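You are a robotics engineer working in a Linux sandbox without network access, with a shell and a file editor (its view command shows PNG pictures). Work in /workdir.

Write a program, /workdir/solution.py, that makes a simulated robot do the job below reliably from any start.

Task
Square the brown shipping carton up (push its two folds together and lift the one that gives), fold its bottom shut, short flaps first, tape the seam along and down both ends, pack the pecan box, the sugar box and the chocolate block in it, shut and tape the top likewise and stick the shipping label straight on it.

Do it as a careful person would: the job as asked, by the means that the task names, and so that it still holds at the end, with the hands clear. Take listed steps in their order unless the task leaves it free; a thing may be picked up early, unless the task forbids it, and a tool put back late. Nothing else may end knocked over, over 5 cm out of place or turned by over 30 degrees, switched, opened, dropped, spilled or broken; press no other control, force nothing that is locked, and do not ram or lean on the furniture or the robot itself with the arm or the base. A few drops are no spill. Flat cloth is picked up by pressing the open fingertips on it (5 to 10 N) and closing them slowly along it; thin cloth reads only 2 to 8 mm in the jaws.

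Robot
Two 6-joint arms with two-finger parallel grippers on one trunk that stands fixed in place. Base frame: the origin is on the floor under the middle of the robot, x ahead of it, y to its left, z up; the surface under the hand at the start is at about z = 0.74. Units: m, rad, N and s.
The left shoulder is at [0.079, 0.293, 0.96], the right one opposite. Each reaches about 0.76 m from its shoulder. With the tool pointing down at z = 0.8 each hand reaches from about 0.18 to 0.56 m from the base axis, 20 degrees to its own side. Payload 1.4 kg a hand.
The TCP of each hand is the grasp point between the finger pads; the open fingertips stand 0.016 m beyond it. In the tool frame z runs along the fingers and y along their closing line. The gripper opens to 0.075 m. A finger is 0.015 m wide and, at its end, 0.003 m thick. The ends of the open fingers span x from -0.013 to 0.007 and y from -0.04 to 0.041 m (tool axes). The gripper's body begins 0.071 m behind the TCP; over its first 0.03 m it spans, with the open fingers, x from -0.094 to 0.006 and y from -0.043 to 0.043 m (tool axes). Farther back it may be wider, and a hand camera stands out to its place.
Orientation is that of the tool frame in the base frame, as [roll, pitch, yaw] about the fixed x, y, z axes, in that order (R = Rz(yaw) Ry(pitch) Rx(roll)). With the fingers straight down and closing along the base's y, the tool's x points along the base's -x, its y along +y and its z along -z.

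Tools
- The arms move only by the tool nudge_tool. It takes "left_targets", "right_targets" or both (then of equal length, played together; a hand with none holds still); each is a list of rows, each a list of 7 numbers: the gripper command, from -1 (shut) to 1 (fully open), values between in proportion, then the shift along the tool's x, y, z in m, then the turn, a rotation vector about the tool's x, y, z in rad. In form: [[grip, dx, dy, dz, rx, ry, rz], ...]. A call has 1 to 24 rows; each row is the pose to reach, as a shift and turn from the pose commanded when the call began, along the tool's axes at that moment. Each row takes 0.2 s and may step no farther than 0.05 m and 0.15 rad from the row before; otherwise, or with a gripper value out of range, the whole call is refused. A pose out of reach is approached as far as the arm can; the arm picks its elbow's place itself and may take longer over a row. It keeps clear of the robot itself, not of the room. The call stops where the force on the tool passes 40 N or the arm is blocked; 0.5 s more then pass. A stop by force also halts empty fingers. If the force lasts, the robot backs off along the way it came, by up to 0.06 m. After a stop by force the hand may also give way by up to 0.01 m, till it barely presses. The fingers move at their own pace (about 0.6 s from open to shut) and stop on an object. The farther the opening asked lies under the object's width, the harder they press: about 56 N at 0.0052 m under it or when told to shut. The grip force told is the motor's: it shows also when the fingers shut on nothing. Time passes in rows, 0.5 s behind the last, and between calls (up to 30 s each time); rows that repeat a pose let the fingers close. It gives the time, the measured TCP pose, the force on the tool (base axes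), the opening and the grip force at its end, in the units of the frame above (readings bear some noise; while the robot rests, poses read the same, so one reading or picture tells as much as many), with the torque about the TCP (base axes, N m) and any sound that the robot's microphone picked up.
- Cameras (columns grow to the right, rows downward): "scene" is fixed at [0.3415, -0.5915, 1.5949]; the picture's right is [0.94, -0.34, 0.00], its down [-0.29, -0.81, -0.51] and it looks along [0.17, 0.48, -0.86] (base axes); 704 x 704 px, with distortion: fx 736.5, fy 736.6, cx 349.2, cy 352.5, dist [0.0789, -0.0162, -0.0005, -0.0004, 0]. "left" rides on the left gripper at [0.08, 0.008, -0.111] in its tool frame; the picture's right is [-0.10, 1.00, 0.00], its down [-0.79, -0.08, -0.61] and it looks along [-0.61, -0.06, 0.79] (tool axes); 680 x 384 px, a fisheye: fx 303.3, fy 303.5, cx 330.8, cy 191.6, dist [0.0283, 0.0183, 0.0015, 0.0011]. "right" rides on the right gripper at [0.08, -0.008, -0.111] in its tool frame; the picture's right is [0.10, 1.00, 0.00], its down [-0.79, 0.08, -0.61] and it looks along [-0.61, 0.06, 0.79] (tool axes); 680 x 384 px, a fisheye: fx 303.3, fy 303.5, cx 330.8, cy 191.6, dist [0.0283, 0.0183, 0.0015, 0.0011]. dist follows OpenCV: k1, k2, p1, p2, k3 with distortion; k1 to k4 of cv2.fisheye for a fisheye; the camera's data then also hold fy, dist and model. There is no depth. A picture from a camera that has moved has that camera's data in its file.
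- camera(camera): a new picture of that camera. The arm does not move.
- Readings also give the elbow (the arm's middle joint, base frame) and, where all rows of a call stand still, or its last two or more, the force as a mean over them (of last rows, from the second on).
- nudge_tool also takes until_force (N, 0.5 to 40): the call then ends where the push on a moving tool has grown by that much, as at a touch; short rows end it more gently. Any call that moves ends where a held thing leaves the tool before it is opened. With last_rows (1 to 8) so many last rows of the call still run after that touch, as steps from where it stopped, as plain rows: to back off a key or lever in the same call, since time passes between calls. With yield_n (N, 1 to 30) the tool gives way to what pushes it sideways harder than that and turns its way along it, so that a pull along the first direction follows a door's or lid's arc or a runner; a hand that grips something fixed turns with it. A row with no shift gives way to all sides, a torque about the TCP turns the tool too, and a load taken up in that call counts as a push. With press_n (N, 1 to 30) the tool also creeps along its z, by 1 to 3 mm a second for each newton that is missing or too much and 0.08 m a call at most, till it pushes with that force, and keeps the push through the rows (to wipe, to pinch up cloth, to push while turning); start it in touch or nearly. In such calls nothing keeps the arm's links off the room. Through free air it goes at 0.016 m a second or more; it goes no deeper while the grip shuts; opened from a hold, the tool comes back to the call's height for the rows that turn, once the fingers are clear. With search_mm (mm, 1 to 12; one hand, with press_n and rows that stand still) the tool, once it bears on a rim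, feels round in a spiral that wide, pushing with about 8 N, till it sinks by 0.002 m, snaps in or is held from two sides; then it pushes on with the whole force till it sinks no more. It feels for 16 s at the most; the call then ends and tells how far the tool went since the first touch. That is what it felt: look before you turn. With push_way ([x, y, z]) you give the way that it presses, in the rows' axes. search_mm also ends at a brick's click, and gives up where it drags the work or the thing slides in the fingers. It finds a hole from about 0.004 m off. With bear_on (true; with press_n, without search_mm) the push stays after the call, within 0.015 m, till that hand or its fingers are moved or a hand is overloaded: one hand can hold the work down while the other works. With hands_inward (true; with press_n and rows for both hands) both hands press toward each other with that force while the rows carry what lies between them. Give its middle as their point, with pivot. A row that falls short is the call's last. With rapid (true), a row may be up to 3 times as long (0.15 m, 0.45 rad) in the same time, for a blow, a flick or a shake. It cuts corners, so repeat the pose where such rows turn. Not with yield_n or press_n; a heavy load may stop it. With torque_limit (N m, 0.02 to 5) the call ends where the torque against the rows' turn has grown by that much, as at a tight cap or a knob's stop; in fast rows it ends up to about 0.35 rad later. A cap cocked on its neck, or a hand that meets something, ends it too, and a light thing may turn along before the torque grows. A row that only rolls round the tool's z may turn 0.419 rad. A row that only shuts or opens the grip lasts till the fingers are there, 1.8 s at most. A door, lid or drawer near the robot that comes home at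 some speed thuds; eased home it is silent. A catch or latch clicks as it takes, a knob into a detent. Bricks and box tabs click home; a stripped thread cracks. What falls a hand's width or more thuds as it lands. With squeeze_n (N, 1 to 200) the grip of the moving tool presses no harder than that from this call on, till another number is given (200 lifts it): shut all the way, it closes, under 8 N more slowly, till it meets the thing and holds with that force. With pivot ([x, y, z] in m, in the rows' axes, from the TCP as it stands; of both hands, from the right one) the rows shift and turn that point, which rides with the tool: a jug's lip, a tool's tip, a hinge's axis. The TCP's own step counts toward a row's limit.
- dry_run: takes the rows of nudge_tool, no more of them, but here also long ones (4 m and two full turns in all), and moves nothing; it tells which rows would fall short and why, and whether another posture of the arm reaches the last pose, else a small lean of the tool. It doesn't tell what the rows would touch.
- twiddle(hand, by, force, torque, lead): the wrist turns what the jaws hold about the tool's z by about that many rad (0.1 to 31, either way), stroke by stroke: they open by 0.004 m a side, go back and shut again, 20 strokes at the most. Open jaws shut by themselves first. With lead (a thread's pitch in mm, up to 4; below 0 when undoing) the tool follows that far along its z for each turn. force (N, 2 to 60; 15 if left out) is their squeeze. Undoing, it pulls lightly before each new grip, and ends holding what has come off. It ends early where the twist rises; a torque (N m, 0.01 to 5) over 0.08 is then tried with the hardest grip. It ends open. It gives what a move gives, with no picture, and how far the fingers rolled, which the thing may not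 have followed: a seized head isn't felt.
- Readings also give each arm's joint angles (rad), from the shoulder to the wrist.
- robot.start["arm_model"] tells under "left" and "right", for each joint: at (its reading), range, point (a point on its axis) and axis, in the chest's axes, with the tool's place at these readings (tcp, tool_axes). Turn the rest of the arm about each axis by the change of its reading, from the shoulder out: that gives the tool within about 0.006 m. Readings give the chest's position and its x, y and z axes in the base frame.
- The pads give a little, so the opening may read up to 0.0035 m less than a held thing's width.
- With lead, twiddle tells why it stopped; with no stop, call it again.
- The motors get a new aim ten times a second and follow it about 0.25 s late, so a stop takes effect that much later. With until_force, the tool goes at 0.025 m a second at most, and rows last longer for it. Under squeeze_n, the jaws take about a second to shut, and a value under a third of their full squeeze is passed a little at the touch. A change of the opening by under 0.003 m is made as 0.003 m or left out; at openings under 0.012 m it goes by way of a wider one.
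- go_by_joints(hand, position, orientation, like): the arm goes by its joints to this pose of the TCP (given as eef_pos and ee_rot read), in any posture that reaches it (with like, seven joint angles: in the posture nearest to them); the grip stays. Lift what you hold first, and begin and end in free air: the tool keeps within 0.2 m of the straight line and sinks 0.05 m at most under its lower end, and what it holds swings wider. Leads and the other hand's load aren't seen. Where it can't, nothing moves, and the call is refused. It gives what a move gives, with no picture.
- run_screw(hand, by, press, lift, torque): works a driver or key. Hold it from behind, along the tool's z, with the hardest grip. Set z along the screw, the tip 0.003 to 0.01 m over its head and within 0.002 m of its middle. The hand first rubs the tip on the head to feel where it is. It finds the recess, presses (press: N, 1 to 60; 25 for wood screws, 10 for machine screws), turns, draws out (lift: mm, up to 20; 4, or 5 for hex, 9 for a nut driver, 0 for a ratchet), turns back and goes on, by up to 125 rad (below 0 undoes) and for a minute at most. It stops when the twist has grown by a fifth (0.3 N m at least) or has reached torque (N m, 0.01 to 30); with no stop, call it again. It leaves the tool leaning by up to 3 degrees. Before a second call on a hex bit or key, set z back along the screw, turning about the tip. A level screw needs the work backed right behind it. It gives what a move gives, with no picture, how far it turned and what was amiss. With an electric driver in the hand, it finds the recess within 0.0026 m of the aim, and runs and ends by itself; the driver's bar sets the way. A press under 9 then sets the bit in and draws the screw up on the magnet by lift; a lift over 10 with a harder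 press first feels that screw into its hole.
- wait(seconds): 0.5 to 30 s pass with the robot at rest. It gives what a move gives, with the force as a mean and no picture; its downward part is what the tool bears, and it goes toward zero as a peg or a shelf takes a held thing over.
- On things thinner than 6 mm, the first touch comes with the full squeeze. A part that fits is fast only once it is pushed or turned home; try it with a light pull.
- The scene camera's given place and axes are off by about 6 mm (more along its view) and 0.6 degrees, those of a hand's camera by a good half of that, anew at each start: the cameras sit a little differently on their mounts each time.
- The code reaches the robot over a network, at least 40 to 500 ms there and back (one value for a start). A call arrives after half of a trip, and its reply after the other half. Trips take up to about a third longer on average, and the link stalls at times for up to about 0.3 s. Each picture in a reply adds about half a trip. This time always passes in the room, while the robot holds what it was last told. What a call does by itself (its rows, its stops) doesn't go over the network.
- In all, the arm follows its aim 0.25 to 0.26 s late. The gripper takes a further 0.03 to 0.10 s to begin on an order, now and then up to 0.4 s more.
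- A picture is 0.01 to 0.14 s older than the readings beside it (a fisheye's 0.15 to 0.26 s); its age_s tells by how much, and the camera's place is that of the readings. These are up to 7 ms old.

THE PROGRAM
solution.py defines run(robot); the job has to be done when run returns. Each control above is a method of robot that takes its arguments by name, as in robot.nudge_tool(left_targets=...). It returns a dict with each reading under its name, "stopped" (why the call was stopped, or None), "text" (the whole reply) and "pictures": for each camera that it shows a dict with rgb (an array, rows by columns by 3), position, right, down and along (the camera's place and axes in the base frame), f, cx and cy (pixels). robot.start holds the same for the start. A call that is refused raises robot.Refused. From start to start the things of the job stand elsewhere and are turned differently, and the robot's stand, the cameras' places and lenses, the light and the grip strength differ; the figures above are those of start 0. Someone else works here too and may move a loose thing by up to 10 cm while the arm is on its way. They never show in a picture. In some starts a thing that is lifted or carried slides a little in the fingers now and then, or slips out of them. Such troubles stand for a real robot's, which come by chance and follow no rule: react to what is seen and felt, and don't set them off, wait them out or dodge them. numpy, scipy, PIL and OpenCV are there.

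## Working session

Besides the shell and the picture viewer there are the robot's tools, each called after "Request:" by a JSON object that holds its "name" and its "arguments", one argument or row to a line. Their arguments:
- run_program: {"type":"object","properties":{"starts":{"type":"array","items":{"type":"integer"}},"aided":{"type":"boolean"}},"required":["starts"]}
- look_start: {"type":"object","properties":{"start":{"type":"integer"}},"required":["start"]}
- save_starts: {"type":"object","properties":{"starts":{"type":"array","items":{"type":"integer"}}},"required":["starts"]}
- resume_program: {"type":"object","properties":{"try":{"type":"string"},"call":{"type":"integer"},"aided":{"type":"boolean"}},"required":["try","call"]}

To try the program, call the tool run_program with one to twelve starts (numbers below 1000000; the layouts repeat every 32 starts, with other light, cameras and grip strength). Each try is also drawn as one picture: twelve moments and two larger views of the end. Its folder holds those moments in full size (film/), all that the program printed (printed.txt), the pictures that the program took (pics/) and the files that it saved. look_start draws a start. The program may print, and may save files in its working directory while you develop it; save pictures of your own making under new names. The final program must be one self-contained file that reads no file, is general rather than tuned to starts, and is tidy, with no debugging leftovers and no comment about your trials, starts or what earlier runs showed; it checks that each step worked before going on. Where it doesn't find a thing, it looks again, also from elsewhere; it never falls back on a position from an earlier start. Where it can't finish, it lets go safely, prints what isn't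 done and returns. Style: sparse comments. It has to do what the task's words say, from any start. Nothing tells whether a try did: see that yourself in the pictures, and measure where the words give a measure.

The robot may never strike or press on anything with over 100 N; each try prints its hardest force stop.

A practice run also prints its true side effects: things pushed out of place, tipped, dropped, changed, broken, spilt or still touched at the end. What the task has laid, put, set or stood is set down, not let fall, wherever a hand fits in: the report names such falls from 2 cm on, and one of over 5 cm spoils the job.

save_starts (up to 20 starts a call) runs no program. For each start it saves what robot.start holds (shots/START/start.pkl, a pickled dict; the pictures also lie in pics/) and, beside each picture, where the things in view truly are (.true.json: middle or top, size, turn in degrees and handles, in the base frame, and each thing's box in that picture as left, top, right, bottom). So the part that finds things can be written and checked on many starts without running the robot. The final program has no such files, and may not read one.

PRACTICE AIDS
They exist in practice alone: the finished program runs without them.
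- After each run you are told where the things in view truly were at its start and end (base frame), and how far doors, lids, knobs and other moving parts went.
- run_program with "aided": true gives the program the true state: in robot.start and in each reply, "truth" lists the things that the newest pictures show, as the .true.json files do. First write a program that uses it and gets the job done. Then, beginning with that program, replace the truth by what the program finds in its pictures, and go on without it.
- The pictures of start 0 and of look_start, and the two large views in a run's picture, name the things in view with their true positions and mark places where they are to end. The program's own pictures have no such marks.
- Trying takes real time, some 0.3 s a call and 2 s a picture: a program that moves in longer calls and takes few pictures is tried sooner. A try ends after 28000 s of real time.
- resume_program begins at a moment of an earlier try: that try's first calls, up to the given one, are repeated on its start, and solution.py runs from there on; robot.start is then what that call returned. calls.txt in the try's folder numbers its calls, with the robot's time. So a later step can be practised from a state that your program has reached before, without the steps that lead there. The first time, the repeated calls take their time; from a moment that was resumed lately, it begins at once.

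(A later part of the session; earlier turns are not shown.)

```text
truly, parts that move: brown shipping carton front bottom flap turns from 90 (shut) to 0 (open) degrees: 0 at the start, 0 to 90.4 on the way, 90 at the end; brown shipping carton left bottom flap turns from 90 (shut) to 0 (open) degrees: 0 at the start, 0 to 148.4 on the way, 89.7 at the end; brown shipping carton back bottom flap turns from 90 (shut) to 0 (open) degrees: 0 at the start, -20.8 to 90.3 on the way, 90 at the end; brown shipping carton left wall turns from 90 (shut) to 0 (open) degrees: 2 at the start, 2 to 135 on the way, 87.6 at the end; brown shipping carton right bottom flap turns from 90 (shut) to 0 (open) degrees: -0 at the start, -0 to 149.6 on the way, 89.7 at the end; brown shipping carton back wall turns from 90 (shut) to 0 (open) degrees: 178 at the start, 45 to 178 on the way, 92.4 at the end; brown shipping carton right wall turns from 90 (shut) to 0 (open) degrees: 2 at the start, 2 to 135 on the way, 87.6 at the end; brown shipping carton left top flap turns from 90 (shut) to 0 (open) degrees: 0 at the start, -1.6 to 130.9 on the way, 77.5 at the end
 rt12
#660 saw k (498 1 53) sk3 [90 90  5  0] 0.88 2.6 | c(513 7 797) y53 th87 bb90 fb90 lt78 rb90 rt12
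shut and tape the top: a long flap is not folded
#660 work:2060 seal:1747 fold_long:1405
Not done: shut and tape the top; stick the label on; put the tape gun back
                                                                                                                                                                                                                                                                                                                                                                                                                                                                                                                                                                                                                                                                                                                                                                                                                                                                                                                                                                                                                                                                                                                                                                                                                                                                                                                                                                                                                                                                                                                                                                                                                                                                                                                                                                    
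ape the top: a long flap is not folded
FAIL handling: row 19 (row 19: the arm would meet the robot's body; short by 0.011 m and 0.035 rad)
FAIL shut and tape the top: a long flap is not folded
FAIL handling: row 18 (row 18: the arm would meet the robot's body; short by 0.007 m and 0.035 rad)
FAIL shut and tape the top: a long flap is not folded
FAIL handling: row 18 (row 18: the arm would meet the robot's body; short by 0.007 m and 0.035 rad)
FAIL shut and tape the top: a long flap is not folded
calls 667 time 1242 real 2265

start 12: the program ran to its end; ended at 911 s after 640 calls; force stops 0; side effects: none; picture: runs/096_start12/film.png
truly, at the start (base frame, m): brown shipping carton middle [0.485, 0.027, 0.742], turned -103.0 degrees; pecan box middle [0.489, 0.34, 0.762], turned -67.0 degrees; brown shipping carton inside top [0.437, 0.039, 0.823], turned -103.0 degrees; sugar box middle [0.389, -0.291, 0.762], turned -112.0 degrees; chocolate block middle [0.384, 0.326, 0.753], turned 99.0 degrees; shipping label middle [0.629, 0.371, 0.815], turned -121.0 degrees; brown shipping carton right bottom flap middle [0.352, -0.137, 0.745], turned to -0.0 degrees (shut 90.0, open 0.0); brown shipping carton back bottom flap middle [0.355, -0.107, 0.751], turned to 0.0 degrees (shut 90.0, open 0.0); brown shipping carton back wall middle [0.449, -0.128, 0.751], turned to 178.0 degrees (shut 90.0, open 0.0); red tape gun middle [0.615, -0.309, 0.769], turned 7.0 degrees; brown shipping carton back top flap middle [0.543, -0.15, 0.751], turned to 0.0 degrees (shut 90.0, open 0.0)
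truly, at the end (base frame, m): brown shipping carton middle [0.422, -0.073, 0.797], turned 155.0 degrees; shipping label middle [0.629, 0.371, 0.815], turned -121.0 degrees; brown shipping carton front top flap middle [0.425, -0.066, 0.893], turned to 10.4 degrees (shut 90.0, open 0.0); brown shipping carton back top flap middle [0.491, 0.074, 0.894], turned to 1.4 degrees (shut 90.0, open 0.0); brown shipping carton right top flap middle [0.391, 0.031, 0.855], turned to 81.1 degrees (shut 90.0, open 0.0); brown shipping carton right wall middle [0.355, 0.048, 0.797], turned to 90.2 degrees (shut 90.0, open 0.0); brown shipping carton back wall middle [0.491, 0.075, 0.797], turned to 89.8 degrees (shut 90.0, open 0.0); brown shipping carton left top flap middle [0.521, -0.029, 0.855], turned to 81.1 degrees (shut 90.0, open 0.0); red tape gun middle [0.572, -0.318, 0.769], turned 59.0 degrees; brown shipping carton back bottom flap middle [0.474, 0.038, 0.742], turned to 90.0 degrees (shut 90.0, open 0.0); brown shipping carton left wall middle [0.558, -0.046, 0.797], turned to 90.2 degrees (shut 90.0, open 0.0); label feeder middle [0.652, 0.358, 0.777], turned -121.0 degrees
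truly, parts that move: brown shipping carton right bottom flap turns from 90 (shut) to 0 (open) degrees: -0 at the start, -0 to 147.4 on the way, 89.8 at the end; brown shipping carton back bottom flap turns from 90 (shut) to 0 (open) degrees: 0 at the start, -20 to 90.3 on the way, 90 at the end; brown shipping carton back wall turns from 90 (shut) to 0 (open) degrees: 178 at the start, 45 to 178 on the way, 89.8 at the end; brown shipping carton back top flap turns from 90 (shut) to 0 (open) degrees: 0 at the start, -0.3 to 9.7 on the way, 1.4 at the end; brown shipping carton left bottom flap turns from 90 (shut) to 0 (open) degrees: 0 at the start, 0 to 152.5 on the way, 89.7 at the end; brown shipping carton front bottom flap turns from 90 (shut) to 0 (open) degrees: 0 at the start, -1.5 to 90.4 on the way, 90 at the end; brown shipping carton left wall turns from 90 (shut) to 0 (open) degrees: 2 at the start, 2 to 135 on the way, 90.2 at the end; brown shipping carton left top flap turns from 90 (shut) to 0 (open) degrees: 0 at the start, -0.8 to 133.9 on the way, 81.1 at the end
0 lt81 rt81
#633 saw k (450 5 65) sk1 [90 90 10  3] 0.80 2.8 | c(456 1 797) y65 th90 bb90 ft10 lt81 rt81
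shut and tape the top: a long flap is not folded
#633 work:2060 seal:1747 fold_long:1405
Not done: shut and tape the top; stick the label on; put the tape gun back
                                                                                                                                                                                                                                                                                                                                                                                                                                                                                                                                                                                                                                                                                                                                                                                                                                                                                                                                                                                                                                                                                                                                                                                                                                                                                                                                                                                                                                                                                                                                                                                                                                                                                                                                                                    
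 go down
FAIL shut and tape the bottom: a long flap is not folded
OFF r 40
OFF r 39
[5]
[6]
[7]
[8]
[9]
[10]
FAIL handling: a long flap does not go down
FAIL shut and tape the top: a long flap is not folded
FAIL handling: a long flap does not go down
FAIL shut and tape the top: a long flap is not folded
FAIL handling: a long flap does not go down
FAIL shut and tape the top: a long flap is not folded
FAIL handling: a long flap does not go down
FAIL shut and tape the top: a long flap is not folded
calls 640 time 911 real 1795

start 13: the program ran to its end; ended at 1011 s after 574 calls; force stops 0; side effects: none; picture: runs/096_start13/film.png
truly, at the start (base frame, m): brown shipping carton middle [0.442, -0.057, 0.742], turned -105.0 degrees; pecan box middle [0.477, 0.201, 0.762], turned -85.0 degrees; brown shipping carton inside top [0.394, -0.044, 0.823], turned -105.0 degrees; sugar box middle [0.389, -0.401, 0.762], turned -75.0 degrees; chocolate block middle [0.381, 0.245, 0.753], turned 59.0 degrees; shipping label middle [0.593, 0.225, 0.815], turned -60.0 degrees; brown shipping carton back bottom flap middle [0.308, -0.186, 0.751], turned to 0.0 degrees (shut 90.0, open 0.0); brown shipping carton back wall middle [0.401, -0.211, 0.751], turned to 178.0 degrees (shut 90.0, open 0.0); brown shipping carton back top flap middle [0.494, -0.236, 0.751], turned to 0.0 degrees (shut 90.0, open 0.0); brown shipping carton front bottom flap middle [0.349, -0.032, 0.742], turned to 0.0 degrees (shut 90.0, open 0.0); brown shipping carton left bottom flap middle [0.361, -0.004, 0.748], turned to 0.0 degrees (shut 90.0, open 0.0); brown shipping carton left wall middle [0.45, -0.028, 0.748], turned to 2.0 degrees (shut 90.0, open 0.0); brown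 shipping carton front top flap middle [0.535, -0.082, 0.742], turned to 0.0 degrees (shut 90.0, open 0.0); brown shipping carton left top flap middle [0.539, -0.052, 0.748], turned to 0.0 degrees (shut 90.0, open 0.0); label feeder middle [0.615, 0.238, 0.777], turned -60.0 degrees; leaflet middle [0.756, -0.083, 0.873], turned -99.0 degrees
truly, at the end (base frame, m): brown shipping carton middle [0.325, -0.054, 0.797], turned 98.0 degrees; pecan box middle [0.477, 0.201, 0.762], turned -85.0 degrees; sugar box middle [0.389, -0.401, 0.762], turned -75.0 degrees; chocolate block middle [0.381, 0.245, 0.753], turned 59.0 degrees; shipping label middle [0.593, 0.225, 0.815], turned -60.0 degrees; brown shipping carton right top flap middle [0.39, 0.071, 0.89], turned to 0.5 degrees (shut 90.0, open 0.0); brown shipping carton right wall middle [0.391, 0.071, 0.797], turned to 87.6 degrees (shut 90.0, open 0.0); label feeder middle [0.615, 0.238, 0.777], turned -60.0 degrees; brown shipping carton back top flap middle [0.486, -0.025, 0.894], turned to 0.1 degrees (shut 90.0, open 0.0); brown shipping carton left top flap middle [0.421, -0.15, 0.89], turned to 0.0 degrees (shut 90.0, open 0.0); brown shipping carton right bottom flap middle [0.398, 0.031, 0.746], turned to 89.9 degrees (shut 90.0, open 0.0); brown shipping carton back wall middle [0.486, -0.025, 0.797], turned to 92.4 degrees (shut 90.0, open 0.0); brown shipping carton front top flap middle [0.326, -0.054, 0.894], turned to 0.7 degrees (shut 90.0, open 0.0); brown shipping carton left wall middle [0.421, -0.15, 0.797], turned to 87.6 degrees (shut 90.0, open 0.0); brown shipping carton front bottom flap middle [0.366, -0.048, 0.742], turned to 90.1 degrees (shut 90.0, open 0.0); red tape gun middle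 [0.515, -0.458, 0.769], turned 59.0 degrees
truly, parts that move: brown shipping carton back bottom flap turns from 90 (shut) to 0 (open) degrees: 0 at the start, -17.8 to 90.3 on the way, 90.1 at the end; brown shipping carton back wall turns from 90 (shut) to 0 (open) degrees: 178 at the start, 46.2 to 178 on the way, 92.4 at the end; brown shipping carton back top flap turns from 90 (shut) to 0 (open) degrees: 0 at the start, -1.2 to 5.4 on the way, 0.1 at the end; brown shipping carton front bottom flap turns from 90 (shut) to 0 (open) degrees: 0 at the start, -1.5 to 90.5 on the way, 90.1 at the end; brown shipping carton left bottom flap turns from 90 (shut) to 0 (open) degrees: 0 at the start, 0 to 155.9 on the way, 90.3 at the end; brown shipping carton left wall turns from 90 (shut) to 0 (open) degrees: 2 at the start, 2 to 133.8 on the way, 87.6 at the end; brown shipping carton front top flap turns from 90 (shut) to 0 (open) degrees: 0 at the start, -4 to 2.3 on the way, 0.7 at the end; brown shipping carton left top flap turns from 90 (shut) to 0 (open) degrees: 0 at the start, -1.9 to 1.6 on the way, 0 at the end
 e(-3 6 0) 0.55 0.2
pack the pecan box: the pecan box cannot be picked up
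#567 work:2060 pack:1904
Not done: pack the pecan box; pack the sugar box; pack the chocolate block; fold the top's short flaps; shut and tape the top; stick the label on; put the tape gun back
                                                                                                                                                                                                                                                                                                                                                                                                                                                                                                                                                                                                                                                                                                                                                                                                                                                                                                                                                                                                                                                                                                                                                                                                                                                                                                                                                                                                                                                                                                                                                                                                                                                                                                                                                                                                              
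[0]
[1]
[2]
[3]
FAIL fold the bottom's short flaps: a short flap has not stayed down
FAIL fold the bottom's short flaps: a short flap has not stayed down
[4]
[5]
FAIL turn the carton over: the carton is not as expected
[6]
FAIL pack the pecan box: the pecan box cannot be picked up
FAIL pack the pecan box: the pecan box cannot be picked up
FAIL pack the pecan box: the pecan box cannot be picked up
FAIL pack the pecan box: the pecan box cannot be picked up
calls 574 time 1011 real 1743

start 14: the program ran to its end; ended at 768 s after 500 calls; force stops 1, the hardest at 40 N; side effects: none; picture: runs/096_start14/film.png
truly, at the start (base frame, m): brown shipping carton middle [0.334, 0.102, 0.742], turned -71.0 degrees; pecan box middle [0.463, 0.475, 0.762], turned 93.0 degrees; brown shipping carton inside top [0.288, 0.085, 0.823], turned -71.0 degrees; sugar box middle [0.307, -0.247, 0.762], turned -78.0 degrees; chocolate block middle [0.296, 0.389, 0.753], turned -139.0 degrees; shipping label middle [0.535, 0.335, 0.815], turned -92.0 degrees; brown shipping carton back bottom flap middle [0.297, -0.081, 0.751], turned to 0.0 degrees (shut 90.0, open 0.0); brown shipping carton front bottom flap middle [0.243, 0.07, 0.742], turned to 0.0 degrees (shut 90.0, open 0.0); brown shipping carton left bottom flap middle [0.237, 0.1, 0.748], turned to 0.0 degrees (shut 90.0, open 0.0); brown shipping carton back wall middle [0.387, -0.049, 0.751], turned to 178.0 degrees (shut 90.0, open 0.0); brown shipping carton left wall middle [0.324, 0.13, 0.748], turned to 2.0 degrees (shut 90.0, open 0.0); brown shipping carton back top flap middle [0.478, -0.017, 0.751], turned to 0.0 degrees (shut 90.0, open 0.0); brown shipping carton front top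 flap middle [0.425, 0.134, 0.742], turned to 0.0 degrees (shut 90.0, open 0.0); brown shipping carton left top flap middle [0.412, 0.161, 0.748], turned to 0.0 degrees (shut 90.0, open 0.0); red tape gun middle [0.498, -0.215, 0.769], turned 15.0 degrees; label feeder middle [0.561, 0.334, 0.777], turned -92.0 degrees
truly, at the end (base frame, m): brown shipping carton middle [0.451, -0.056, 0.876], turned -34.0 degrees; pecan box middle [0.463, 0.475, 0.762], turned 93.0 degrees; brown shipping carton inside top [0.497, 0.012, 0.926], turned -34.0 degrees; sugar box middle [0.307, -0.247, 0.762], turned -78.0 degrees; chocolate block middle [0.296, 0.389, 0.753], turned -139.0 degrees; shipping label middle [0.535, 0.335, 0.815], turned -92.0 degrees; brown shipping carton left bottom flap middle [0.416, 0.067, 0.968], turned to 8.6 degrees (shut 90.0, open 0.0); brown shipping carton front bottom flap middle [0.452, -0.055, 0.973], turned to 1.5 degrees (shut 90.0, open 0.0); brown shipping carton left wall middle [0.411, 0.071, 0.876], turned to 84.9 degrees (shut 90.0, open 0.0); brown shipping carton back bottom flap middle [0.558, 0.076, 0.972], turned to -8.3 degrees (shut 90.0, open 0.0); brown shipping carton right bottom flap middle [0.566, -0.032, 0.943], turned to 68.3 degrees (shut 90.0, open 0.0); brown shipping carton back wall middle [0.555, 0.071, 0.876], turned to 95.1 degrees (shut 90.0, open 0.0); brown shipping carton left top flap middle [0.411, 0.07, 0.784], turned to 0.9 degrees (shut 90.0, open 0.0); brown shipping carton front top flap middle [0.452, -0.056, 0.78], turned to 0.1 degrees (shut 90.0, open 0.0); red tape gun middle [0.5, -0.218, 0.769], turned 13.0 degrees; brown shipping carton right wall middle [0.596, -0.056, 0.876], turned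 to 84.9 degrees (shut 90.0, open 0.0)
truly, parts that move: brown shipping carton back bottom flap turns from 90 (shut) to 0 (open) degrees: 0 at the start, -20.6 to 7.8 on the way, -8.3 at the end; brown shipping carton front bottom flap turns from 90 (shut) to 0 (open) degrees: 0 at the start, -1.5 to 1.7 on the way, 1.5 at the end; brown shipping carton left bottom flap turns from 90 (shut) to 0 (open) degrees: 0 at the start, 0 to 21.6 on the way, 8.6 at the end; brown shipping carton back wall turns from 90 (shut) to 0 (open) degrees: 178 at the start, 49.4 to 178 on the way, 95.1 at the end; brown shipping carton left wall turns from 90 (shut) to 0 (open) degrees: 2 at the start, 2 to 130.6 on the way, 84.9 at the end; brown shipping carton back top flap turns from 90 (shut) to 0 (open) degrees: 0 at the start, -0.4 to 14.7 on the way, 0.9 at the end; brown shipping carton front top flap turns from 90 (shut) to 0 (open) degrees: 0 at the start, -3.2 to 3 on the way, 0.1 at the end; brown shipping carton left top flap turns from 90 (shut) to 0 (open) degrees: 0 at the start, 0 to 1.2 on the way, 0.9 at the end
 not folded
#493 work:2060 seal:1747 fold_long:1405
Not done: shut and tape the bottom; turn the carton over; pack the pecan box; pack the sugar box; pack the chocolate block; fold the top's short flaps; shut and tape the top; stick the label on; put the tape gun back
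                                                                                                                                                                                                                                                                                                                                                                                                                                                                                                                                                                                                                                                                                                                                                                                                                                                                                                                                                                                                                                                                                                                                                                                                                                                                                                                                                                                                                                                                                                                                                                                                                                                                                                                                                                    
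the commanded pose is now the me
FAIL square the carton up: the carton is not square
[2]
[3]
[4]
FAIL handling: a long flap does not go down
FAIL shut and tape the bottom: a long flap is not folded
FAIL handling: a long flap does not go down
FAIL shut and tape the bottom: a long flap is not folded
FAIL handling: a long flap does not go down
FAIL shut and tape the bottom: a long flap is not folded
FAIL handling: a long flap does not go down
FAIL shut and tape the bottom: a long flap is not folded
calls 500 time 768 real 1389

start 15: the program ran to its end; ended at 1250 s after 624 calls; force stops 0; side effects: none; picture: runs/096_start15/film.png
truly, at the start (base frame, m): brown shipping carton middle [0.38, 0.074, 0.742], turned -86.0 degrees; pecan box middle [0.454, 0.279, 0.762], turned -51.0 degrees; brown shipping carton inside top [0.331, 0.071, 0.823], turned -86.0 degrees; sugar box middle [0.4, -0.287, 0.762], turned -85.0 degrees; chocolate block middle [0.333, 0.275, 0.753], turned -116.0 degrees; shipping label middle [0.611, 0.236, 0.815], turned -118.0 degrees; brown shipping carton back bottom flap middle [0.294, -0.091, 0.751], turned to 0.0 degrees (shut 90.0, open 0.0); brown shipping carton front bottom flap middle [0.284, 0.068, 0.742], turned to 0.0 degrees (shut 90.0, open 0.0); brown shipping carton left bottom flap middle [0.286, 0.098, 0.748], turned to 0.0 degrees (shut 90.0, open 0.0); brown shipping carton left wall middle [0.378, 0.104, 0.748], turned to 2.0 degrees (shut 90.0, open 0.0); brown shipping carton back wall middle [0.39, -0.085, 0.751], turned to 178.0 degrees (shut 90.0, open 0.0); brown shipping carton left top flap middle [0.47, 0.11, 0.748], turned to 0.0 degrees (shut 90.0, open 0.0); brown shipping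 carton front top flap middle [0.476, 0.08, 0.742], turned to 0.0 degrees (shut 90.0, open 0.0); brown shipping carton back top flap middle [0.487, -0.079, 0.751], turned to 0.0 degrees (shut 90.0, open 0.0); label feeder middle [0.634, 0.224, 0.777], turned -118.0 degrees
truly, at the end (base frame, m): brown shipping carton middle [0.405, -0.063, 0.797], turned 152.0 degrees; shipping label middle [0.424, -0.026, 0.855], turned -118.0 degrees; brown shipping carton right top flap middle [0.378, 0.045, 0.849], turned to 89.7 degrees (shut 90.0, open 0.0); brown shipping carton right wall middle [0.341, 0.063, 0.797], turned to 87.6 degrees (shut 90.0, open 0.0); red tape gun middle [0.494, -0.416, 0.769], turned 2.0 degrees; brown shipping carton back top flap middle [0.456, 0.049, 0.853], turned to 89.9 degrees (shut 90.0, open 0.0); brown shipping carton back wall middle [0.475, 0.085, 0.797], turned to 92.4 degrees (shut 90.0, open 0.0); brown shipping carton front top flap middle [0.424, -0.027, 0.853], turned to 90.0 degrees (shut 90.0, open 0.0); brown shipping carton left top flap middle [0.503, -0.024, 0.848], turned to 91.7 degrees (shut 90.0, open 0.0); brown shipping carton back bottom flap middle [0.456, 0.049, 0.742], turned to 90.0 degrees (shut 90.0, open 0.0); label feeder middle [0.634, 0.224, 0.777], turned -119.0 degrees; brown shipping carton left wall middle [0.54, -0.041, 0.797], turned to 87.6 degrees (shut 90.0, open 0.0)
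truly, parts that move: brown shipping carton back bottom flap turns from 90 (shut) to 0 (open) degrees: 0 at the start, -18.3 to 90.3 on the way, 90 at the end; brown shipping carton front bottom flap turns from 90 (shut) to 0 (open) degrees: 0 at the start, -0.7 to 90.4 on the way, 90 at the end; brown shipping carton left bottom flap turns from 90 (shut) to 0 (open) degrees: 0 at the start, 0 to 146.7 on the way, 89.7 at the end; brown shipping carton left wall turns from 90 (shut) to 0 (open) degrees: 2 at the start, 2 to 135 on the way, 87.6 at the end; brown shipping carton back wall turns from 90 (shut) to 0 (open) degrees: 178 at the start, 45 to 178 on the way, 92.4 at the end; brown shipping carton left top flap turns from 90 (shut) to 0 (open) degrees: 0 at the start, -1.4 to 152.1 on the way, 91.7 at the end; brown shipping carton front top flap turns from 90 (shut) to 0 (open) degrees: 0 at the start, -3.3 to 90.3 on the way, 90 at the end; brown shipping carton back top flap turns from 90 (shut) to 0 (open) degrees: 0 at the start, -1.2 to 90.3 on the way, 89.9 at the end
 -1] f[-1  0  1]
#609 saw tape gu (486 -436 37) e(-2 -2 0) 0.82 2.6
#611 saw tape gu (485 -434 38) e(-3 0 1) 0.77 0.8
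#616 gripped tape gun 0.0219 l(329 200 983) F[0 0 1] f[0 0 0] r(442 -488 756) F[ 0  0 -2] f[0 0 2]
#624 saw tape gu (491 -423 1) e(-3 -7 -1) 0.77 2.8
                                                                                                                                                                                                                                                                                                                                                                                                                                                                                                                                                                                                                                                                                                                                                                                                                                                                                                                                                                                                                                                                                                                                                                                                                                                                                                                                                                                                                                                                                                                                                                                                                                                                                                                                                                                                                                                                                                                                                                                                                                                                                                                                                                                                                
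[0]
[1]
[2]
[3]
[4]
OFF r 40
OFF r 38
[5]
[6]
[7]
[8]
[9]
[10]
[11]
[12]
calls 624 time 1248 real 2443

start 16: the program ran to its end; ended at 515 s after 363 calls; force stops 0; side effects: none; picture: runs/096_start16/film.png
truly, at the start (base frame, m): pecan box middle [0.513, 0.363, 0.762], turned 93.0 degrees; brown shipping carton inside top [0.475, 0.1, 0.823], turned -90.0 degrees; sugar box middle [0.415, -0.25, 0.762], turned -92.0 degrees; chocolate block middle [0.426, 0.354, 0.753], turned 83.0 degrees; shipping label middle [0.618, 0.31, 0.815], turned -90.0 degrees; brown shipping carton back bottom flap middle [0.429, -0.06, 0.751], turned to 0.0 degrees (shut 90.0, open 0.0); brown shipping carton right bottom flap middle [0.433, -0.09, 0.745], turned to -0.0 degrees (shut 90.0, open 0.0); brown shipping carton left bottom flap middle [0.433, 0.13, 0.748], turned to 0.0 degrees (shut 90.0, open 0.0); brown shipping carton front bottom flap middle [0.429, 0.1, 0.742], turned to 0.0 degrees (shut 90.0, open 0.0); brown shipping carton back wall middle [0.525, -0.06, 0.751], turned to 178.0 degrees (shut 90.0, open 0.0); brown shipping carton left wall middle [0.525, 0.13, 0.748], turned to 2.0 degrees (shut 90.0, open 0.0); brown shipping carton right wall middle [0.525, -0.09, 0.745], turned to 2.0 degrees (shut 90.0, open 0.0); label feeder middle [0.644, 0.31, 0.777], turned -90.0 degrees; brown shipping carton left top flap middle [0.617, 0.13, 0.748], turned to 0.0 degrees (shut 90.0, open 0.0); brown shipping carton back top flap middle [0.621, -0.06, 0.751], turned to 0.0 degrees (shut 90.0, open 0.0); brown shipping carton right top flap middle [0.617, -0.09, 0.745], turned to -0.0 degrees (shut 90.0, open 0.0)
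truly, at the end (base frame, m): brown shipping carton middle [0.409, -0.104, 0.876], turned -18.0 degrees; pecan box middle [0.513, 0.363, 0.762], turned 93.0 degrees; sugar box middle [0.415, -0.25, 0.762], turned -92.0 degrees; chocolate block middle [0.426, 0.354, 0.753], turned 83.0 degrees; shipping label middle [0.618, 0.31, 0.815], turned -90.0 degrees; brown shipping carton front bottom flap middle [0.419, -0.073, 0.956], turned to 53.5 degrees (shut 90.0, open 0.0); brown shipping carton back bottom flap middle [0.466, 0.047, 0.973], turned to 3.0 degrees (shut 90.0, open 0.0); brown shipping carton left bottom flap middle [0.37, -0.007, 0.927], turned to 91.6 degrees (shut 90.0, open 0.0); brown shipping carton left wall middle [0.332, 0.008, 0.876], turned to 87.6 degrees (shut 90.0, open 0.0); brown shipping carton back wall middle [0.467, 0.049, 0.876], turned to 92.4 degrees (shut 90.0, open 0.0); brown shipping carton right bottom flap middle [0.506, -0.049, 0.927], turned to 91.3 degrees (shut 90.0, open 0.0); brown shipping carton front top flap middle [0.409, -0.103, 0.78], turned to 1.5 degrees (shut 90.0, open 0.0); brown shipping carton right wall middle [0.544, -0.063, 0.876], turned to 87.6 degrees (shut 90.0, open 0.0); brown shipping carton left top flap middle [0.332, 0.008, 0.784], turned to -0.0 degrees (shut 90.0, open 0.0); brown shipping carton back top flap middle [0.466, 0.048, 0.78], turned to 1.1 degrees (shut 90.0, open 0.0); brown shipping carton right top flap middle [0.544, -0.063, 0.784], turned to 0.0 degrees (shut 90.0, open 0.0)
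truly, parts that move: brown shipping carton back bottom flap turns from 90 (shut) to 0 (open) degrees: 0 at the start, -18.9 to 17.1 on the way, 3 at the end; brown shipping carton right bottom flap turns from 90 (shut) to 0 (open) degrees: -0 at the start, -0 to 150 on the way, 91.3 at the end; brown shipping carton left bottom flap turns from 90 (shut) to 0 (open) degrees: 0 at the start, 0 to 150.6 on the way, 91.6 at the end; brown shipping carton front bottom flap turns from 90 (shut) to 0 (open) degrees: 0 at the start, -1.5 to 90.6 on the way, 53.5 at the end; brown shipping carton back wall turns from 90 (shut) to 0 (open) degrees: 178 at the start, 45 to 178 on the way, 92.4 at the end; brown shipping carton left wall turns from 90 (shut) to 0 (open) degrees: 2 at the start, 2 to 135 on the way, 87.6 at the end; brown shipping carton right wall turns from 90 (shut) to 0 (open) degrees: 2 at the start, 2 to 135 on the way, 87.6 at the end; brown shipping carton left top flap turns from 90 (shut) to 0 (open) degrees: 0 at the start, 0 to 0 on the way, -0 at the end
t_ee_rot: [3.121, 0.466, -2.108] right_contact_force
Not done: shut and tape the bottom; turn the carton over; pack the pecan box; pack the sugar box; pack the chocolate block; fold the top's short flaps; shut and tape the top; stick the label on; put the tape gun back
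                                                                                                                                                                                                                                                                                                                                                                                                                                                                                                                                                                                                                                                                                                                                                                                                                                                                                                                                                                                                                                                                                                                                                                                                                                                                                                                                                                                                                                                                                                                                                                                                                                                                                                                                                                                                                                                 
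[0]
[1]
[2]
[3]
[4]
FAIL handling: a long flap does not go down
FAIL shut and tape the bottom: a long flap is not folded
FAIL handling: a long flap does not go down
FAIL shut and tape the bottom: a long flap is not folded
FAIL handling: a long flap does not go down
FAIL shut and tape the bottom: a long flap is not folded
FAIL handling: a long flap does not go down
FAIL shut and tape the bottom: a long flap is not folded
calls 363 time 515 real 981

start 17: the program ran to its end; ended at 955 s after 600 calls; force stops 0; side effects: none; picture: runs/096_start17/film.png
truly, at the start (base frame, m): brown shipping carton middle [0.48, -0.054, 0.742], turned -100.0 degrees; pecan box middle [0.491, 0.196, 0.762], turned -67.0 degrees; brown shipping carton inside top [0.431, -0.046, 0.823], turned -100.0 degrees; sugar box middle [0.366, -0.37, 0.762], turned -79.0 degrees; chocolate block middle [0.354, 0.227, 0.753], turned 33.0 degrees; shipping label middle [0.62, 0.229, 0.815], turned -95.0 degrees; brown shipping carton back bottom flap middle [0.358, -0.195, 0.751], turned to 0.0 degrees (shut 90.0, open 0.0); brown shipping carton front bottom flap middle [0.385, -0.038, 0.742], turned to 0.0 degrees (shut 90.0, open 0.0); brown shipping carton left bottom flap middle [0.394, -0.009, 0.748], turned to 0.0 degrees (shut 90.0, open 0.0); brown shipping carton back wall middle [0.453, -0.212, 0.751], turned to 178.0 degrees (shut 90.0, open 0.0); brown shipping carton left wall middle [0.485, -0.024, 0.748], turned to 2.0 degrees (shut 90.0, open 0.0); brown shipping carton back top flap middle [0.548, -0.228, 0.751], turned to 0.0 degrees (shut 90.0, open 0.0); brown shipping carton front top flap middle [0.575, -0.07, 0.742], turned to 0.0 degrees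 (shut 90.0, open 0.0); brown shipping carton left top flap middle [0.576, -0.04, 0.748], turned to 0.0 degrees (shut 90.0, open 0.0); label feeder middle [0.646, 0.227, 0.777], turned -95.0 degrees; red tape gun middle [0.574, -0.389, 0.769], turned 0.0 degrees
truly, at the end (base frame, m): brown shipping carton middle [0.321, -0.052, 0.797], turned 100.0 degrees; pecan box middle [0.439, -0.011, 0.77], turned -79.0 degrees; sugar box middle [0.367, 0.005, 0.769], turned 100.0 degrees; chocolate block middle [0.354, 0.227, 0.753], turned 33.0 degrees; shipping label middle [0.62, 0.229, 0.815], turned -95.0 degrees; brown shipping carton right top flap middle [0.382, 0.076, 0.89], turned to -1.4 degrees (shut 90.0, open 0.0); brown shipping carton right wall middle [0.382, 0.076, 0.797], turned to 87.6 degrees (shut 90.0, open 0.0); brown shipping carton right bottom flap middle [0.391, 0.036, 0.746], turned to 89.8 degrees (shut 90.0, open 0.0); brown shipping carton left top flap middle [0.42, -0.145, 0.89], turned to -0.3 degrees (shut 90.0, open 0.0); brown shipping carton front top flap middle [0.321, -0.052, 0.894], turned to -0.5 degrees (shut 90.0, open 0.0); brown shipping carton front bottom flap middle [0.361, -0.045, 0.742], turned to 90.1 degrees (shut 90.0, open 0.0); brown shipping carton back top flap middle [0.48, -0.018, 0.894], turned to 1.0 degrees (shut 90.0, open 0.0); brown shipping carton back wall middle [0.481, -0.018, 0.797], turned to 92.4 degrees (shut 90.0, open 0.0); brown shipping carton back bottom flap middle [0.441, -0.025, 0.742], turned to 90.1 degrees (shut 90.0, open 0.0); brown shipping carton left wall middle [0.42, -0.145, 0.797], turned to 87.6 degrees (shut 90.0, open 0.0); brown shipping carton left bottom flap middle [0.412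, -0.105, 0.746], turned to 89.9 degrees (shut 90.0, open 0.0)
truly, parts that move: brown shipping carton back bottom flap turns from 90 (shut) to 0 (open) degrees: 0 at the start, -17.9 to 90.3 on the way, 90.1 at the end; brown shipping carton front bottom flap turns from 90 (shut) to 0 (open) degrees: 0 at the start, -1.5 to 90.4 on the way, 90.1 at the end; brown shipping carton left bottom flap turns from 90 (shut) to 0 (open) degrees: 0 at the start, 0 to 151.6 on the way, 89.9 at the end; brown shipping carton back wall turns from 90 (shut) to 0 (open) degrees: 178 at the start, 45 to 178 on the way, 92.4 at the end; brown shipping carton left wall turns from 90 (shut) to 0 (open) degrees: 2 at the start, 2 to 135 on the way, 87.6 at the end; brown shipping carton back top flap turns from 90 (shut) to 0 (open) degrees: 0 at the start, -1.9 to 7.5 on the way, 1 at the end; brown shipping carton front top flap turns from 90 (shut) to 0 (open) degrees: 0 at the start, -5.3 to 2.2 on the way, -0.5 at the end; brown shipping carton left top flap turns from 90 (shut) to 0 (open) degrees: 0 at the start, -0.6 to 3.4 on the way, -0.3 at the end
93 saw chocola (349 228 212) e(-5 1 -1) 0.50 0.3
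pack the chocolate block: the chocolate block cannot be picked up
#593 work:2060 pack:1904
Not done: pack the chocolate block; fold the top's short flaps; shut and tape the top; stick the label on; put the tape gun back
                                                                                                                                                                                                                                                                                                                                                                                                                                                                                                                                                                                                                                                                                                                                                                                                                                                                                                                                                                                                                                                                                                                                                                                                                                                                                                                                                                                                                                                                                                                                                                                                                                                                                                                                                                                                                                                                                                     
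[0]
[1]
FAIL square the carton up: the carton is not square
[2]
[3]
[4]
[5]
[6]
[7]
[8]
FAIL pack the chocolate block: the chocolate block cannot be picked up
FAIL pack the chocolate block: the chocolate block cannot be picked up
FAIL pack the chocolate block: the chocolate block cannot be picked up
FAIL pack the chocolate block: the chocolate block cannot be picked up
calls 600 time 955 real 1826
```

```bash
cd /workdir; cat dev/log.py; for s in 11 12 16 10; do echo == $s; grep -E "shoved|stiff|saw k|long flap|^CK (4|10)" runs/096_start$s/printed.txt | cut -c1-170 | awk '/CK 4swiv|CK 10swiv/{p=1} /CK 4held|CK 10held/{p=0} p' | head -48; done
```

```text
"""log.py RUN_start stage[-stage] [regex to drop]: the printed lines of these stages"""
import sys,re
run,st=sys.argv[1:3]; a,b=(st.split('-')*2)[:2]; drop=sys.argv[3] if len(sys.argv)>3 else r'^#\d+ stroke'; on=False; prev=None
for l in open(f'/workdir/runs/{run}/printed.txt'):
    m=re.match(r'CK (\d+)',l)
    if m: on=int(a)<=int(m[1])<=int(b)
    if l.startswith('    '*10): break
    m=re.search(r'saw k .*\] (\d\.\d\d) ',l) or re.search(r'saw .* (\d\.\d\d) [\d.]+$',l)
    if on and not re.search(drop,l) and not (m and float(m[1])<0.5) and 'Warning' not in l and 'arccos' not in l:
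        l=re.sub(r'; the commanded pose.*| \(the readings.*','',l.rstrip()); l=re.sub(' +',' ',l)
        if l!=prev: print(l[:190])
        prev=l
== 11
CK 4swivelled call 150 time 264 real 533
#155 saw k (452 2 66) sk-1 [90 90  1 -3] 0.86 3.5 | c(461 -13 876) y65 th87 bb-3 lb90 rb91
#158 shoved 0 -6.826 0.05 0
#159 shoved 13.174 8.704 0.053 0
#160 shoved 28.704 21.313 0.04 0
#161 shoved 41.313 30.914 0.035 0
#162 shoved 50.914 55.914 0.015 0
#163 shoved 75.914 80.914 0.02 0
#164 shoved 90 95 0.024 0
#165 shoved 90 95 0.023 0
#166 shoved 90 95 0.023 0
#167 shoved 90 95 0.023 0
#168 shoved 90 95 0.023 0
#169 shoved 90 95 0.023 0
a long flap does not go down
#182 saw k (461 26 66) sk-1 [90 90 61 58] 0.61 3.6 | c(471 13 876) y64 th87 bb-3 fb7 lb90 rb91
#182 saw k (461 27 66) sk-1 [90 90 55 -6] 0.76 3.3 | c(471 13 876) y64 th87 bb-3 fb7 lb90 rb91
#182 saw k (462 27 65) sk-1 [90 90  8 -7] 0.90 3.3 | c(471 13 876) y64 th87 bb-3 fb7 lb90 rb91
shut and tape the bottom: a long flap is not folded
#194 saw k (459 27 67) sk-1 [90 90  7 -5] 0.87 3.1 | c(471 13 876) y64 th87 bb-3 fb7 lb90 rb91
#205 saw k (456 8 67) sk-1 [90 90  5 -7] 0.91 3.4 | c(465 -8 876) y66 th87 bb-3 fb4 lb90 rb91
CK 4swivelled call 205 time 327 real 641
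#210 saw k (454 8 67) sk-1 [90 90  5 -5] 0.86 3.6 | c(465 -8 876) y66 th87 bb-3 fb4 lb90 rb91
#213 shoved 0 -6.194 0.05 0
#214 shoved 13.806 12.825 0.063 0
#215 shoved 32.825 29.292 0.053 0
#216 shoved 49.292 49.259 0.051 0
#217 shoved 69.259 74.259 0.05 0
#222 shoved 0 -8.484 0.051 0
#223 shoved 11.516 6.48 0.051 0
#224 shoved 26.48 22.571 0.049 0
#225 shoved 42.571 40.574 0.048 0
#226 shoved 60.574 60.446 0.048 0
#227 shoved 80.446 85.446 0.048 0
#235 saw k (457 6 67) sk-1 [90 90 54 54] 0.91 3.3 | c(465 -9 876) y66 th87 bb53 fb53 lb90 rb91
CK 10swivelled call 490 time 755 real 1498
#495 saw k (445 -6 65) sk3 [90 90  3 -2] 0.81 3.5 | c(457 -20 797) y63 th87 fb90 lt81 rt81
#498 shoved 0 -7.602 0.05 0
#499 shoved 12.398 3.341 0.053 0
#500 shoved 23.341 11.305 0.048 0
#501 shoved 31.305 13.914 0.037 2.5
#501 stiff l(406 77 852) F[-1 -6 -4] f[0 8 6] r(360 -45 888) F[ 5 11 -7] f[ -5 -12   6]
#502 shoved 33.914 14.107 0.029 5
#502 stiff l(406 76 852) F[-2 -8 -4] f[0 8 5] r(359 -47 881) F[ 6 13 -8] f[ -6 -13   7]
#503 shoved 34.107 15.757 0.029 5
#503 stiff l(405 75 852) F[ -3 -10  -4] f[ 4 12  3] r(360 -46 881) F[ 6 14 -9] f[ -9 -15   9]
#504 shoved 35.757 16.555 0.029 5
#504 stiff l(405 75 852) F[-3 -9 -4] f[ 3 11  5] r(360 -46 881) F[  6  14 -10] f[ -9 -15  12]
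== 12
CK 4swivelled call 150 time 259 real 524
#155 saw k (451 2 66) sk0 [90 90 -1 -4] 0.81 3.2 | c(456 -5 876) y66 th87 bb-5 lb92 rb90
#158 shoved 0 -7.154 0.051 0
#159 shoved 12.846 8.019 0.053 0
#160 shoved 28.019 20.268 0.042 0
#161 shoved 40.268 29.652 0.033 0
#162 shoved 49.652 41.041 0.025 0
#163 shoved 61.041 66.041 0.014 0
#164 shoved 90 95 0.024 0
#165 shoved 90 95 0.024 0
#166 shoved 90 95 0.024 0
#167 shoved 90 95 0.024 0
#168 shoved 90 95 0.024 0
#169 shoved 90 95 0.024 0
a long flap does not go down
#182 saw k (466 25 64) sk0 [90 90 46 56] 0.70 3.2 | c(472 19 876) y63 th87 bb-4 fb8 lb92 rb90
#182 saw k (466 25 64) sk0 [90 90 46 -2] 0.72 3.3 | c(472 19 876) y63 th87 bb-4 fb8 lb92 rb90
#182 saw k (466 25 64) sk0 [90 90  7 -2] 0.86 3.2 | c(472 19 876) y63 th87 bb-4 fb8 lb92 rb90
shut and tape the bottom: a long flap is not folded
#194 saw k (467 24 65) sk0 [90 90  7 -4] 0.81 3.5 | c(472 19 876) y63 th87 bb-4 fb8 lb92 rb90
#205 saw k (459 15 67) sk0 [90 90  5 -3] 0.84 3.1 | c(465 8 876) y67 th87 bb-4 fb5 lb91 rb90
CK 4swivelled call 205 time 322 real 646
#210 saw k (459 14 67) sk0 [90 90  5 -3] 0.80 3.2 | c(465 8 876) y67 th87 bb-4 fb5 lb91 rb90
#213 shoved 0 -7.365 0.051 0
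#214 shoved 12.635 11.42 0.061 0
#215 shoved 31.42 28.596 0.051 0
#216 shoved 48.596 48.543 0.05 0
#217 shoved 68.543 73.543 0.048 0
#222 shoved 0 -7.247 0.051 0
#223 shoved 12.753 8.504 0.052 0
#224 shoved 28.504 22.731 0.047 0
#225 shoved 42.731 40.729 0.048 0
#226 shoved 60.729 60.651 0.047 0
#227 shoved 80.651 85.217 0.046 0
#235 saw k (458 11 67) sk0 [90 90 54 54] 0.85 3.1 | c(464 5 876) y67 th87 bb53 fb53 lb92 rb90
CK 10swivelled call 484 time 734 real 1485
#489 saw k (446 -5 65) sk3 [90 90  0  0] 0.82 3.3 | c(454 -11 797) y65 th87 bb90 lt81 rt81
#492 shoved 0 -6.89 0.05 0
#493 shoved 13.11 3.498 0.051 0
#494 shoved 23.498 11.476 0.045 0
#495 shoved 31.476 14.1 0.035 2.5
#495 stiff l(403 79 849) F[-2 -8 -4] f[2 7 0] r(360 -46 886) F[ 6 11 -8] f[ -6 -11   6]
#496 shoved 34.1 15.057 0.028 5
#496 stiff l(403 78 849) F[-2 -9 -4] f[ 2 10  2] r(359 -47 880) F[ 6 12 -8] f[ -5 -14   6]
#497 shoved 35.057 15.404 0.028 5
#497 stiff l(403 77 849) F[ -4 -10  -3] f[ 4 11  0] r(359 -47 880) F[  7  14 -10] f[ -5 -15  10]
#498 shoved 35.404 15.653 0.028 5
#498 stiff l(403 77 849) F[ -4 -10  -3] f[ 5 10  1] r(359 -47 880) F[  7  14 -10] f[ -6 -15  10]
== 16
CK 4swivelled call 150 time 259 real 523
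#155 saw k (449 4 66) sk0 [90 90  1 -1] 0.81 3.0 | c(448 -11 876) y64 th87 bb-3 lb92 rb91
#158 shoved 0 -5.659 0.05 0
#159 shoved 14.341 9.23 0.052 0
#160 shoved 29.23 21.104 0.041 0
#161 shoved 41.104 31.026 0.029 0
#162 shoved 51.026 56.026 0.008 0
#163 shoved 76.026 81.026 0.019 0
#164 shoved 90 95 0.022 0
#165 shoved 90 95 0.023 0
#166 shoved 90 95 0.023 0
#167 shoved 90 95 0.023 0
#168 shoved 90 95 0.023 0
#169 shoved 90 95 0.023 0
a long flap does not go down
#182 saw k (458 25 65) sk0 [90 90 55 55] 0.63 2.8 | c(458 13 876) y63 th87 bb-3 fb7 lb92 rb91
#182 saw k (458 26 65) sk0 [90 90 51 -1] 0.71 2.9 | c(458 13 876) y63 th87 bb-3 fb7 lb92 rb91
#182 saw k (458 26 65) sk0 [90 90  9 -2] 0.79 2.9 | c(458 13 876) y63 th87 bb-3 fb7 lb92 rb91
shut and tape the bottom: a long flap is not folded
#194 saw k (458 27 66) sk-1 [90 90  7 -2] 0.82 3.0 | c(458 13 876) y63 th87 bb-3 fb7 lb92 rb91
#205 saw k (453 1 66) sk-1 [90 90  8 -2] 0.82 3.0 | c(454 -12 876) y65 th87 bb-3 fb4 lb92 rb91
CK 4swivelled call 205 time 321 real 631
#210 saw k (454 3 66) sk-1 [90 90  8 -1] 0.69 3.1 | c(454 -12 876) y65 th87 bb-3 fb4 lb92 rb91
#210 saw k (454 3 66) sk-1 [90 90  8 -1] 0.69 3.1 | c(454 -12 876) y65 th87 bb-3 fb4 lb92 rb91
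#213 shoved 0 -3.693 0.054 0
#214 shoved 16.307 16.479 0.066 0
#215 shoved 36.479 34.724 0.063 0
#216 shoved 54.724 53.501 0.061 0
#217 shoved 73.501 73.872 0.059 0
#222 shoved 0 -4.122 0.051 0
#223 shoved 15.878 17.848 0.054 0
#224 shoved 37.848 29.985 0.041 0
#225 shoved 49.985 43.193 0.029 0
#226 shoved 63.193 68.193 0.021 0
#227 shoved 90 95 0.026 0
#228 shoved 90 95 0.026 0
#229 shoved 90 95 0.026 0
#230 shoved 90 95 0.026 0
#231 shoved 90 95 0.026 0
#232 shoved 90 95 0.026 0
#233 shoved 90 95 0.026 0
a long flap does not go down
#246 saw k (449 -9 68) sk-1 [90 90 56 55] 0.54 3.0 | c(448 -22 876) y67 th87 bb4 fb53 lb92 rb91
#246 saw k (448 -8 68) sk-1 [90 90 56  5] 0.62 3.1 | c(448 -22 876) y67 th87 bb4 fb53 lb92 rb91
#246 saw k (448 -9 68) sk-1 [90 90 -4  5] 0.55 3.1 | c(448 -22 876) y67 th87 bb4 fb53 lb92 rb91
shut and tape the bottom: a long flap is not folded
CK 4swivelled call 253 time 381 real 732
#258 saw k (449 -7 67) sk-1 [90 90 54  5] 0.75 2.9 | c(448 -22 876) y67 th87 bb4 fb53 lb92 rb91
== 10
CK 4swivelled call 150 time 264 real 520
#155 saw k (452 4 66) sk-2 [90 90 -1 -4] 0.85 2.9 | c(455 -13 876) y63 th87 bb-4 lb92 rb88
#158 shoved 0 -7.748 0.049 0
#159 shoved 12.252 6.824 0.053 0
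#160 shoved 26.824 19.688 0.044 0
#161 shoved 39.688 36.473 0.044 0
#162 shoved 56.473 57.476 0.044 0
#163 shoved 77.476 82.476 0.044 0
#168 shoved 0 -10.902 0.051 0
#169 shoved 9.098 2.52 0.05 0
#170 shoved 22.52 23.378 0.053 0
#171 shoved 43.378 46.461 0.052 0
#172 shoved 66.461 71.461 0.053 0
#180 saw k (452 9 65) sk0 [90 90 54 55] 0.91 2.9 | c(458 -8 876) y63 th87 bb53 fb53 lb92 rb89
CK 10swivelled call 428 time 684 real 1358
#433 saw k (448 -3 64) sk1 [90 90  2  0] 0.83 2.9 | c(455 -17 797) y62 th87 lt89 rt88
#436 shoved 0 -7.731 0.051 0
#437 shoved 12.269 6.417 0.055 0
#438 shoved 26.417 18.876 0.045 0
#439 shoved 38.876 22.371 0.027 2.5
#439 stiff l(406 78 849) F[-1 -5 -4] f[5 4 2] r(356 -36 878) F[ 5  9 -7] f[-5 -9  7]
#440 shoved 42.371 28.3 0.024 5
#440 stiff l(405 77 850) F[-1 -7 -4] f[4 6 1] r(356 -35 874) F[ 5 10 -8] f[ -7 -12   8]
#441 shoved 48.3 40.616 0.024 5
#441 stiff l(405 77 850) F[-2 -7 -4] f[3 7 3] r(358 -31 871) F[  5  11 -10] f[-3 -9  8]
#442 shoved 60.616 65.616 0.024 0
#443 shoved 90 95 0.024 0
#444 shoved 90 95 0.024 0
#445 shoved 90 95 0.024 0
#446 shoved 90 95 0.024 0
#447 shoved 90 95 0.024 0
a long flap does not go down
#460 saw k (450 -3 64) sk2 [90 90 54 62] 0.87 2.9 | c(456 -17 797) y62 th87 fb90 ft52 lt90 rt92
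#460 saw k (450 -3 64) sk1 [90 90 53 -1] 0.87 2.9 | c(456 -17 797) y62 th87 fb90 ft52 lt90 rt92
#460 saw k (450 -3 64) sk2 [90 90 -2 -1] 0.76 2.8 | c(456 -17 797) y62 th87 fb90 ft52 lt90 rt92
```

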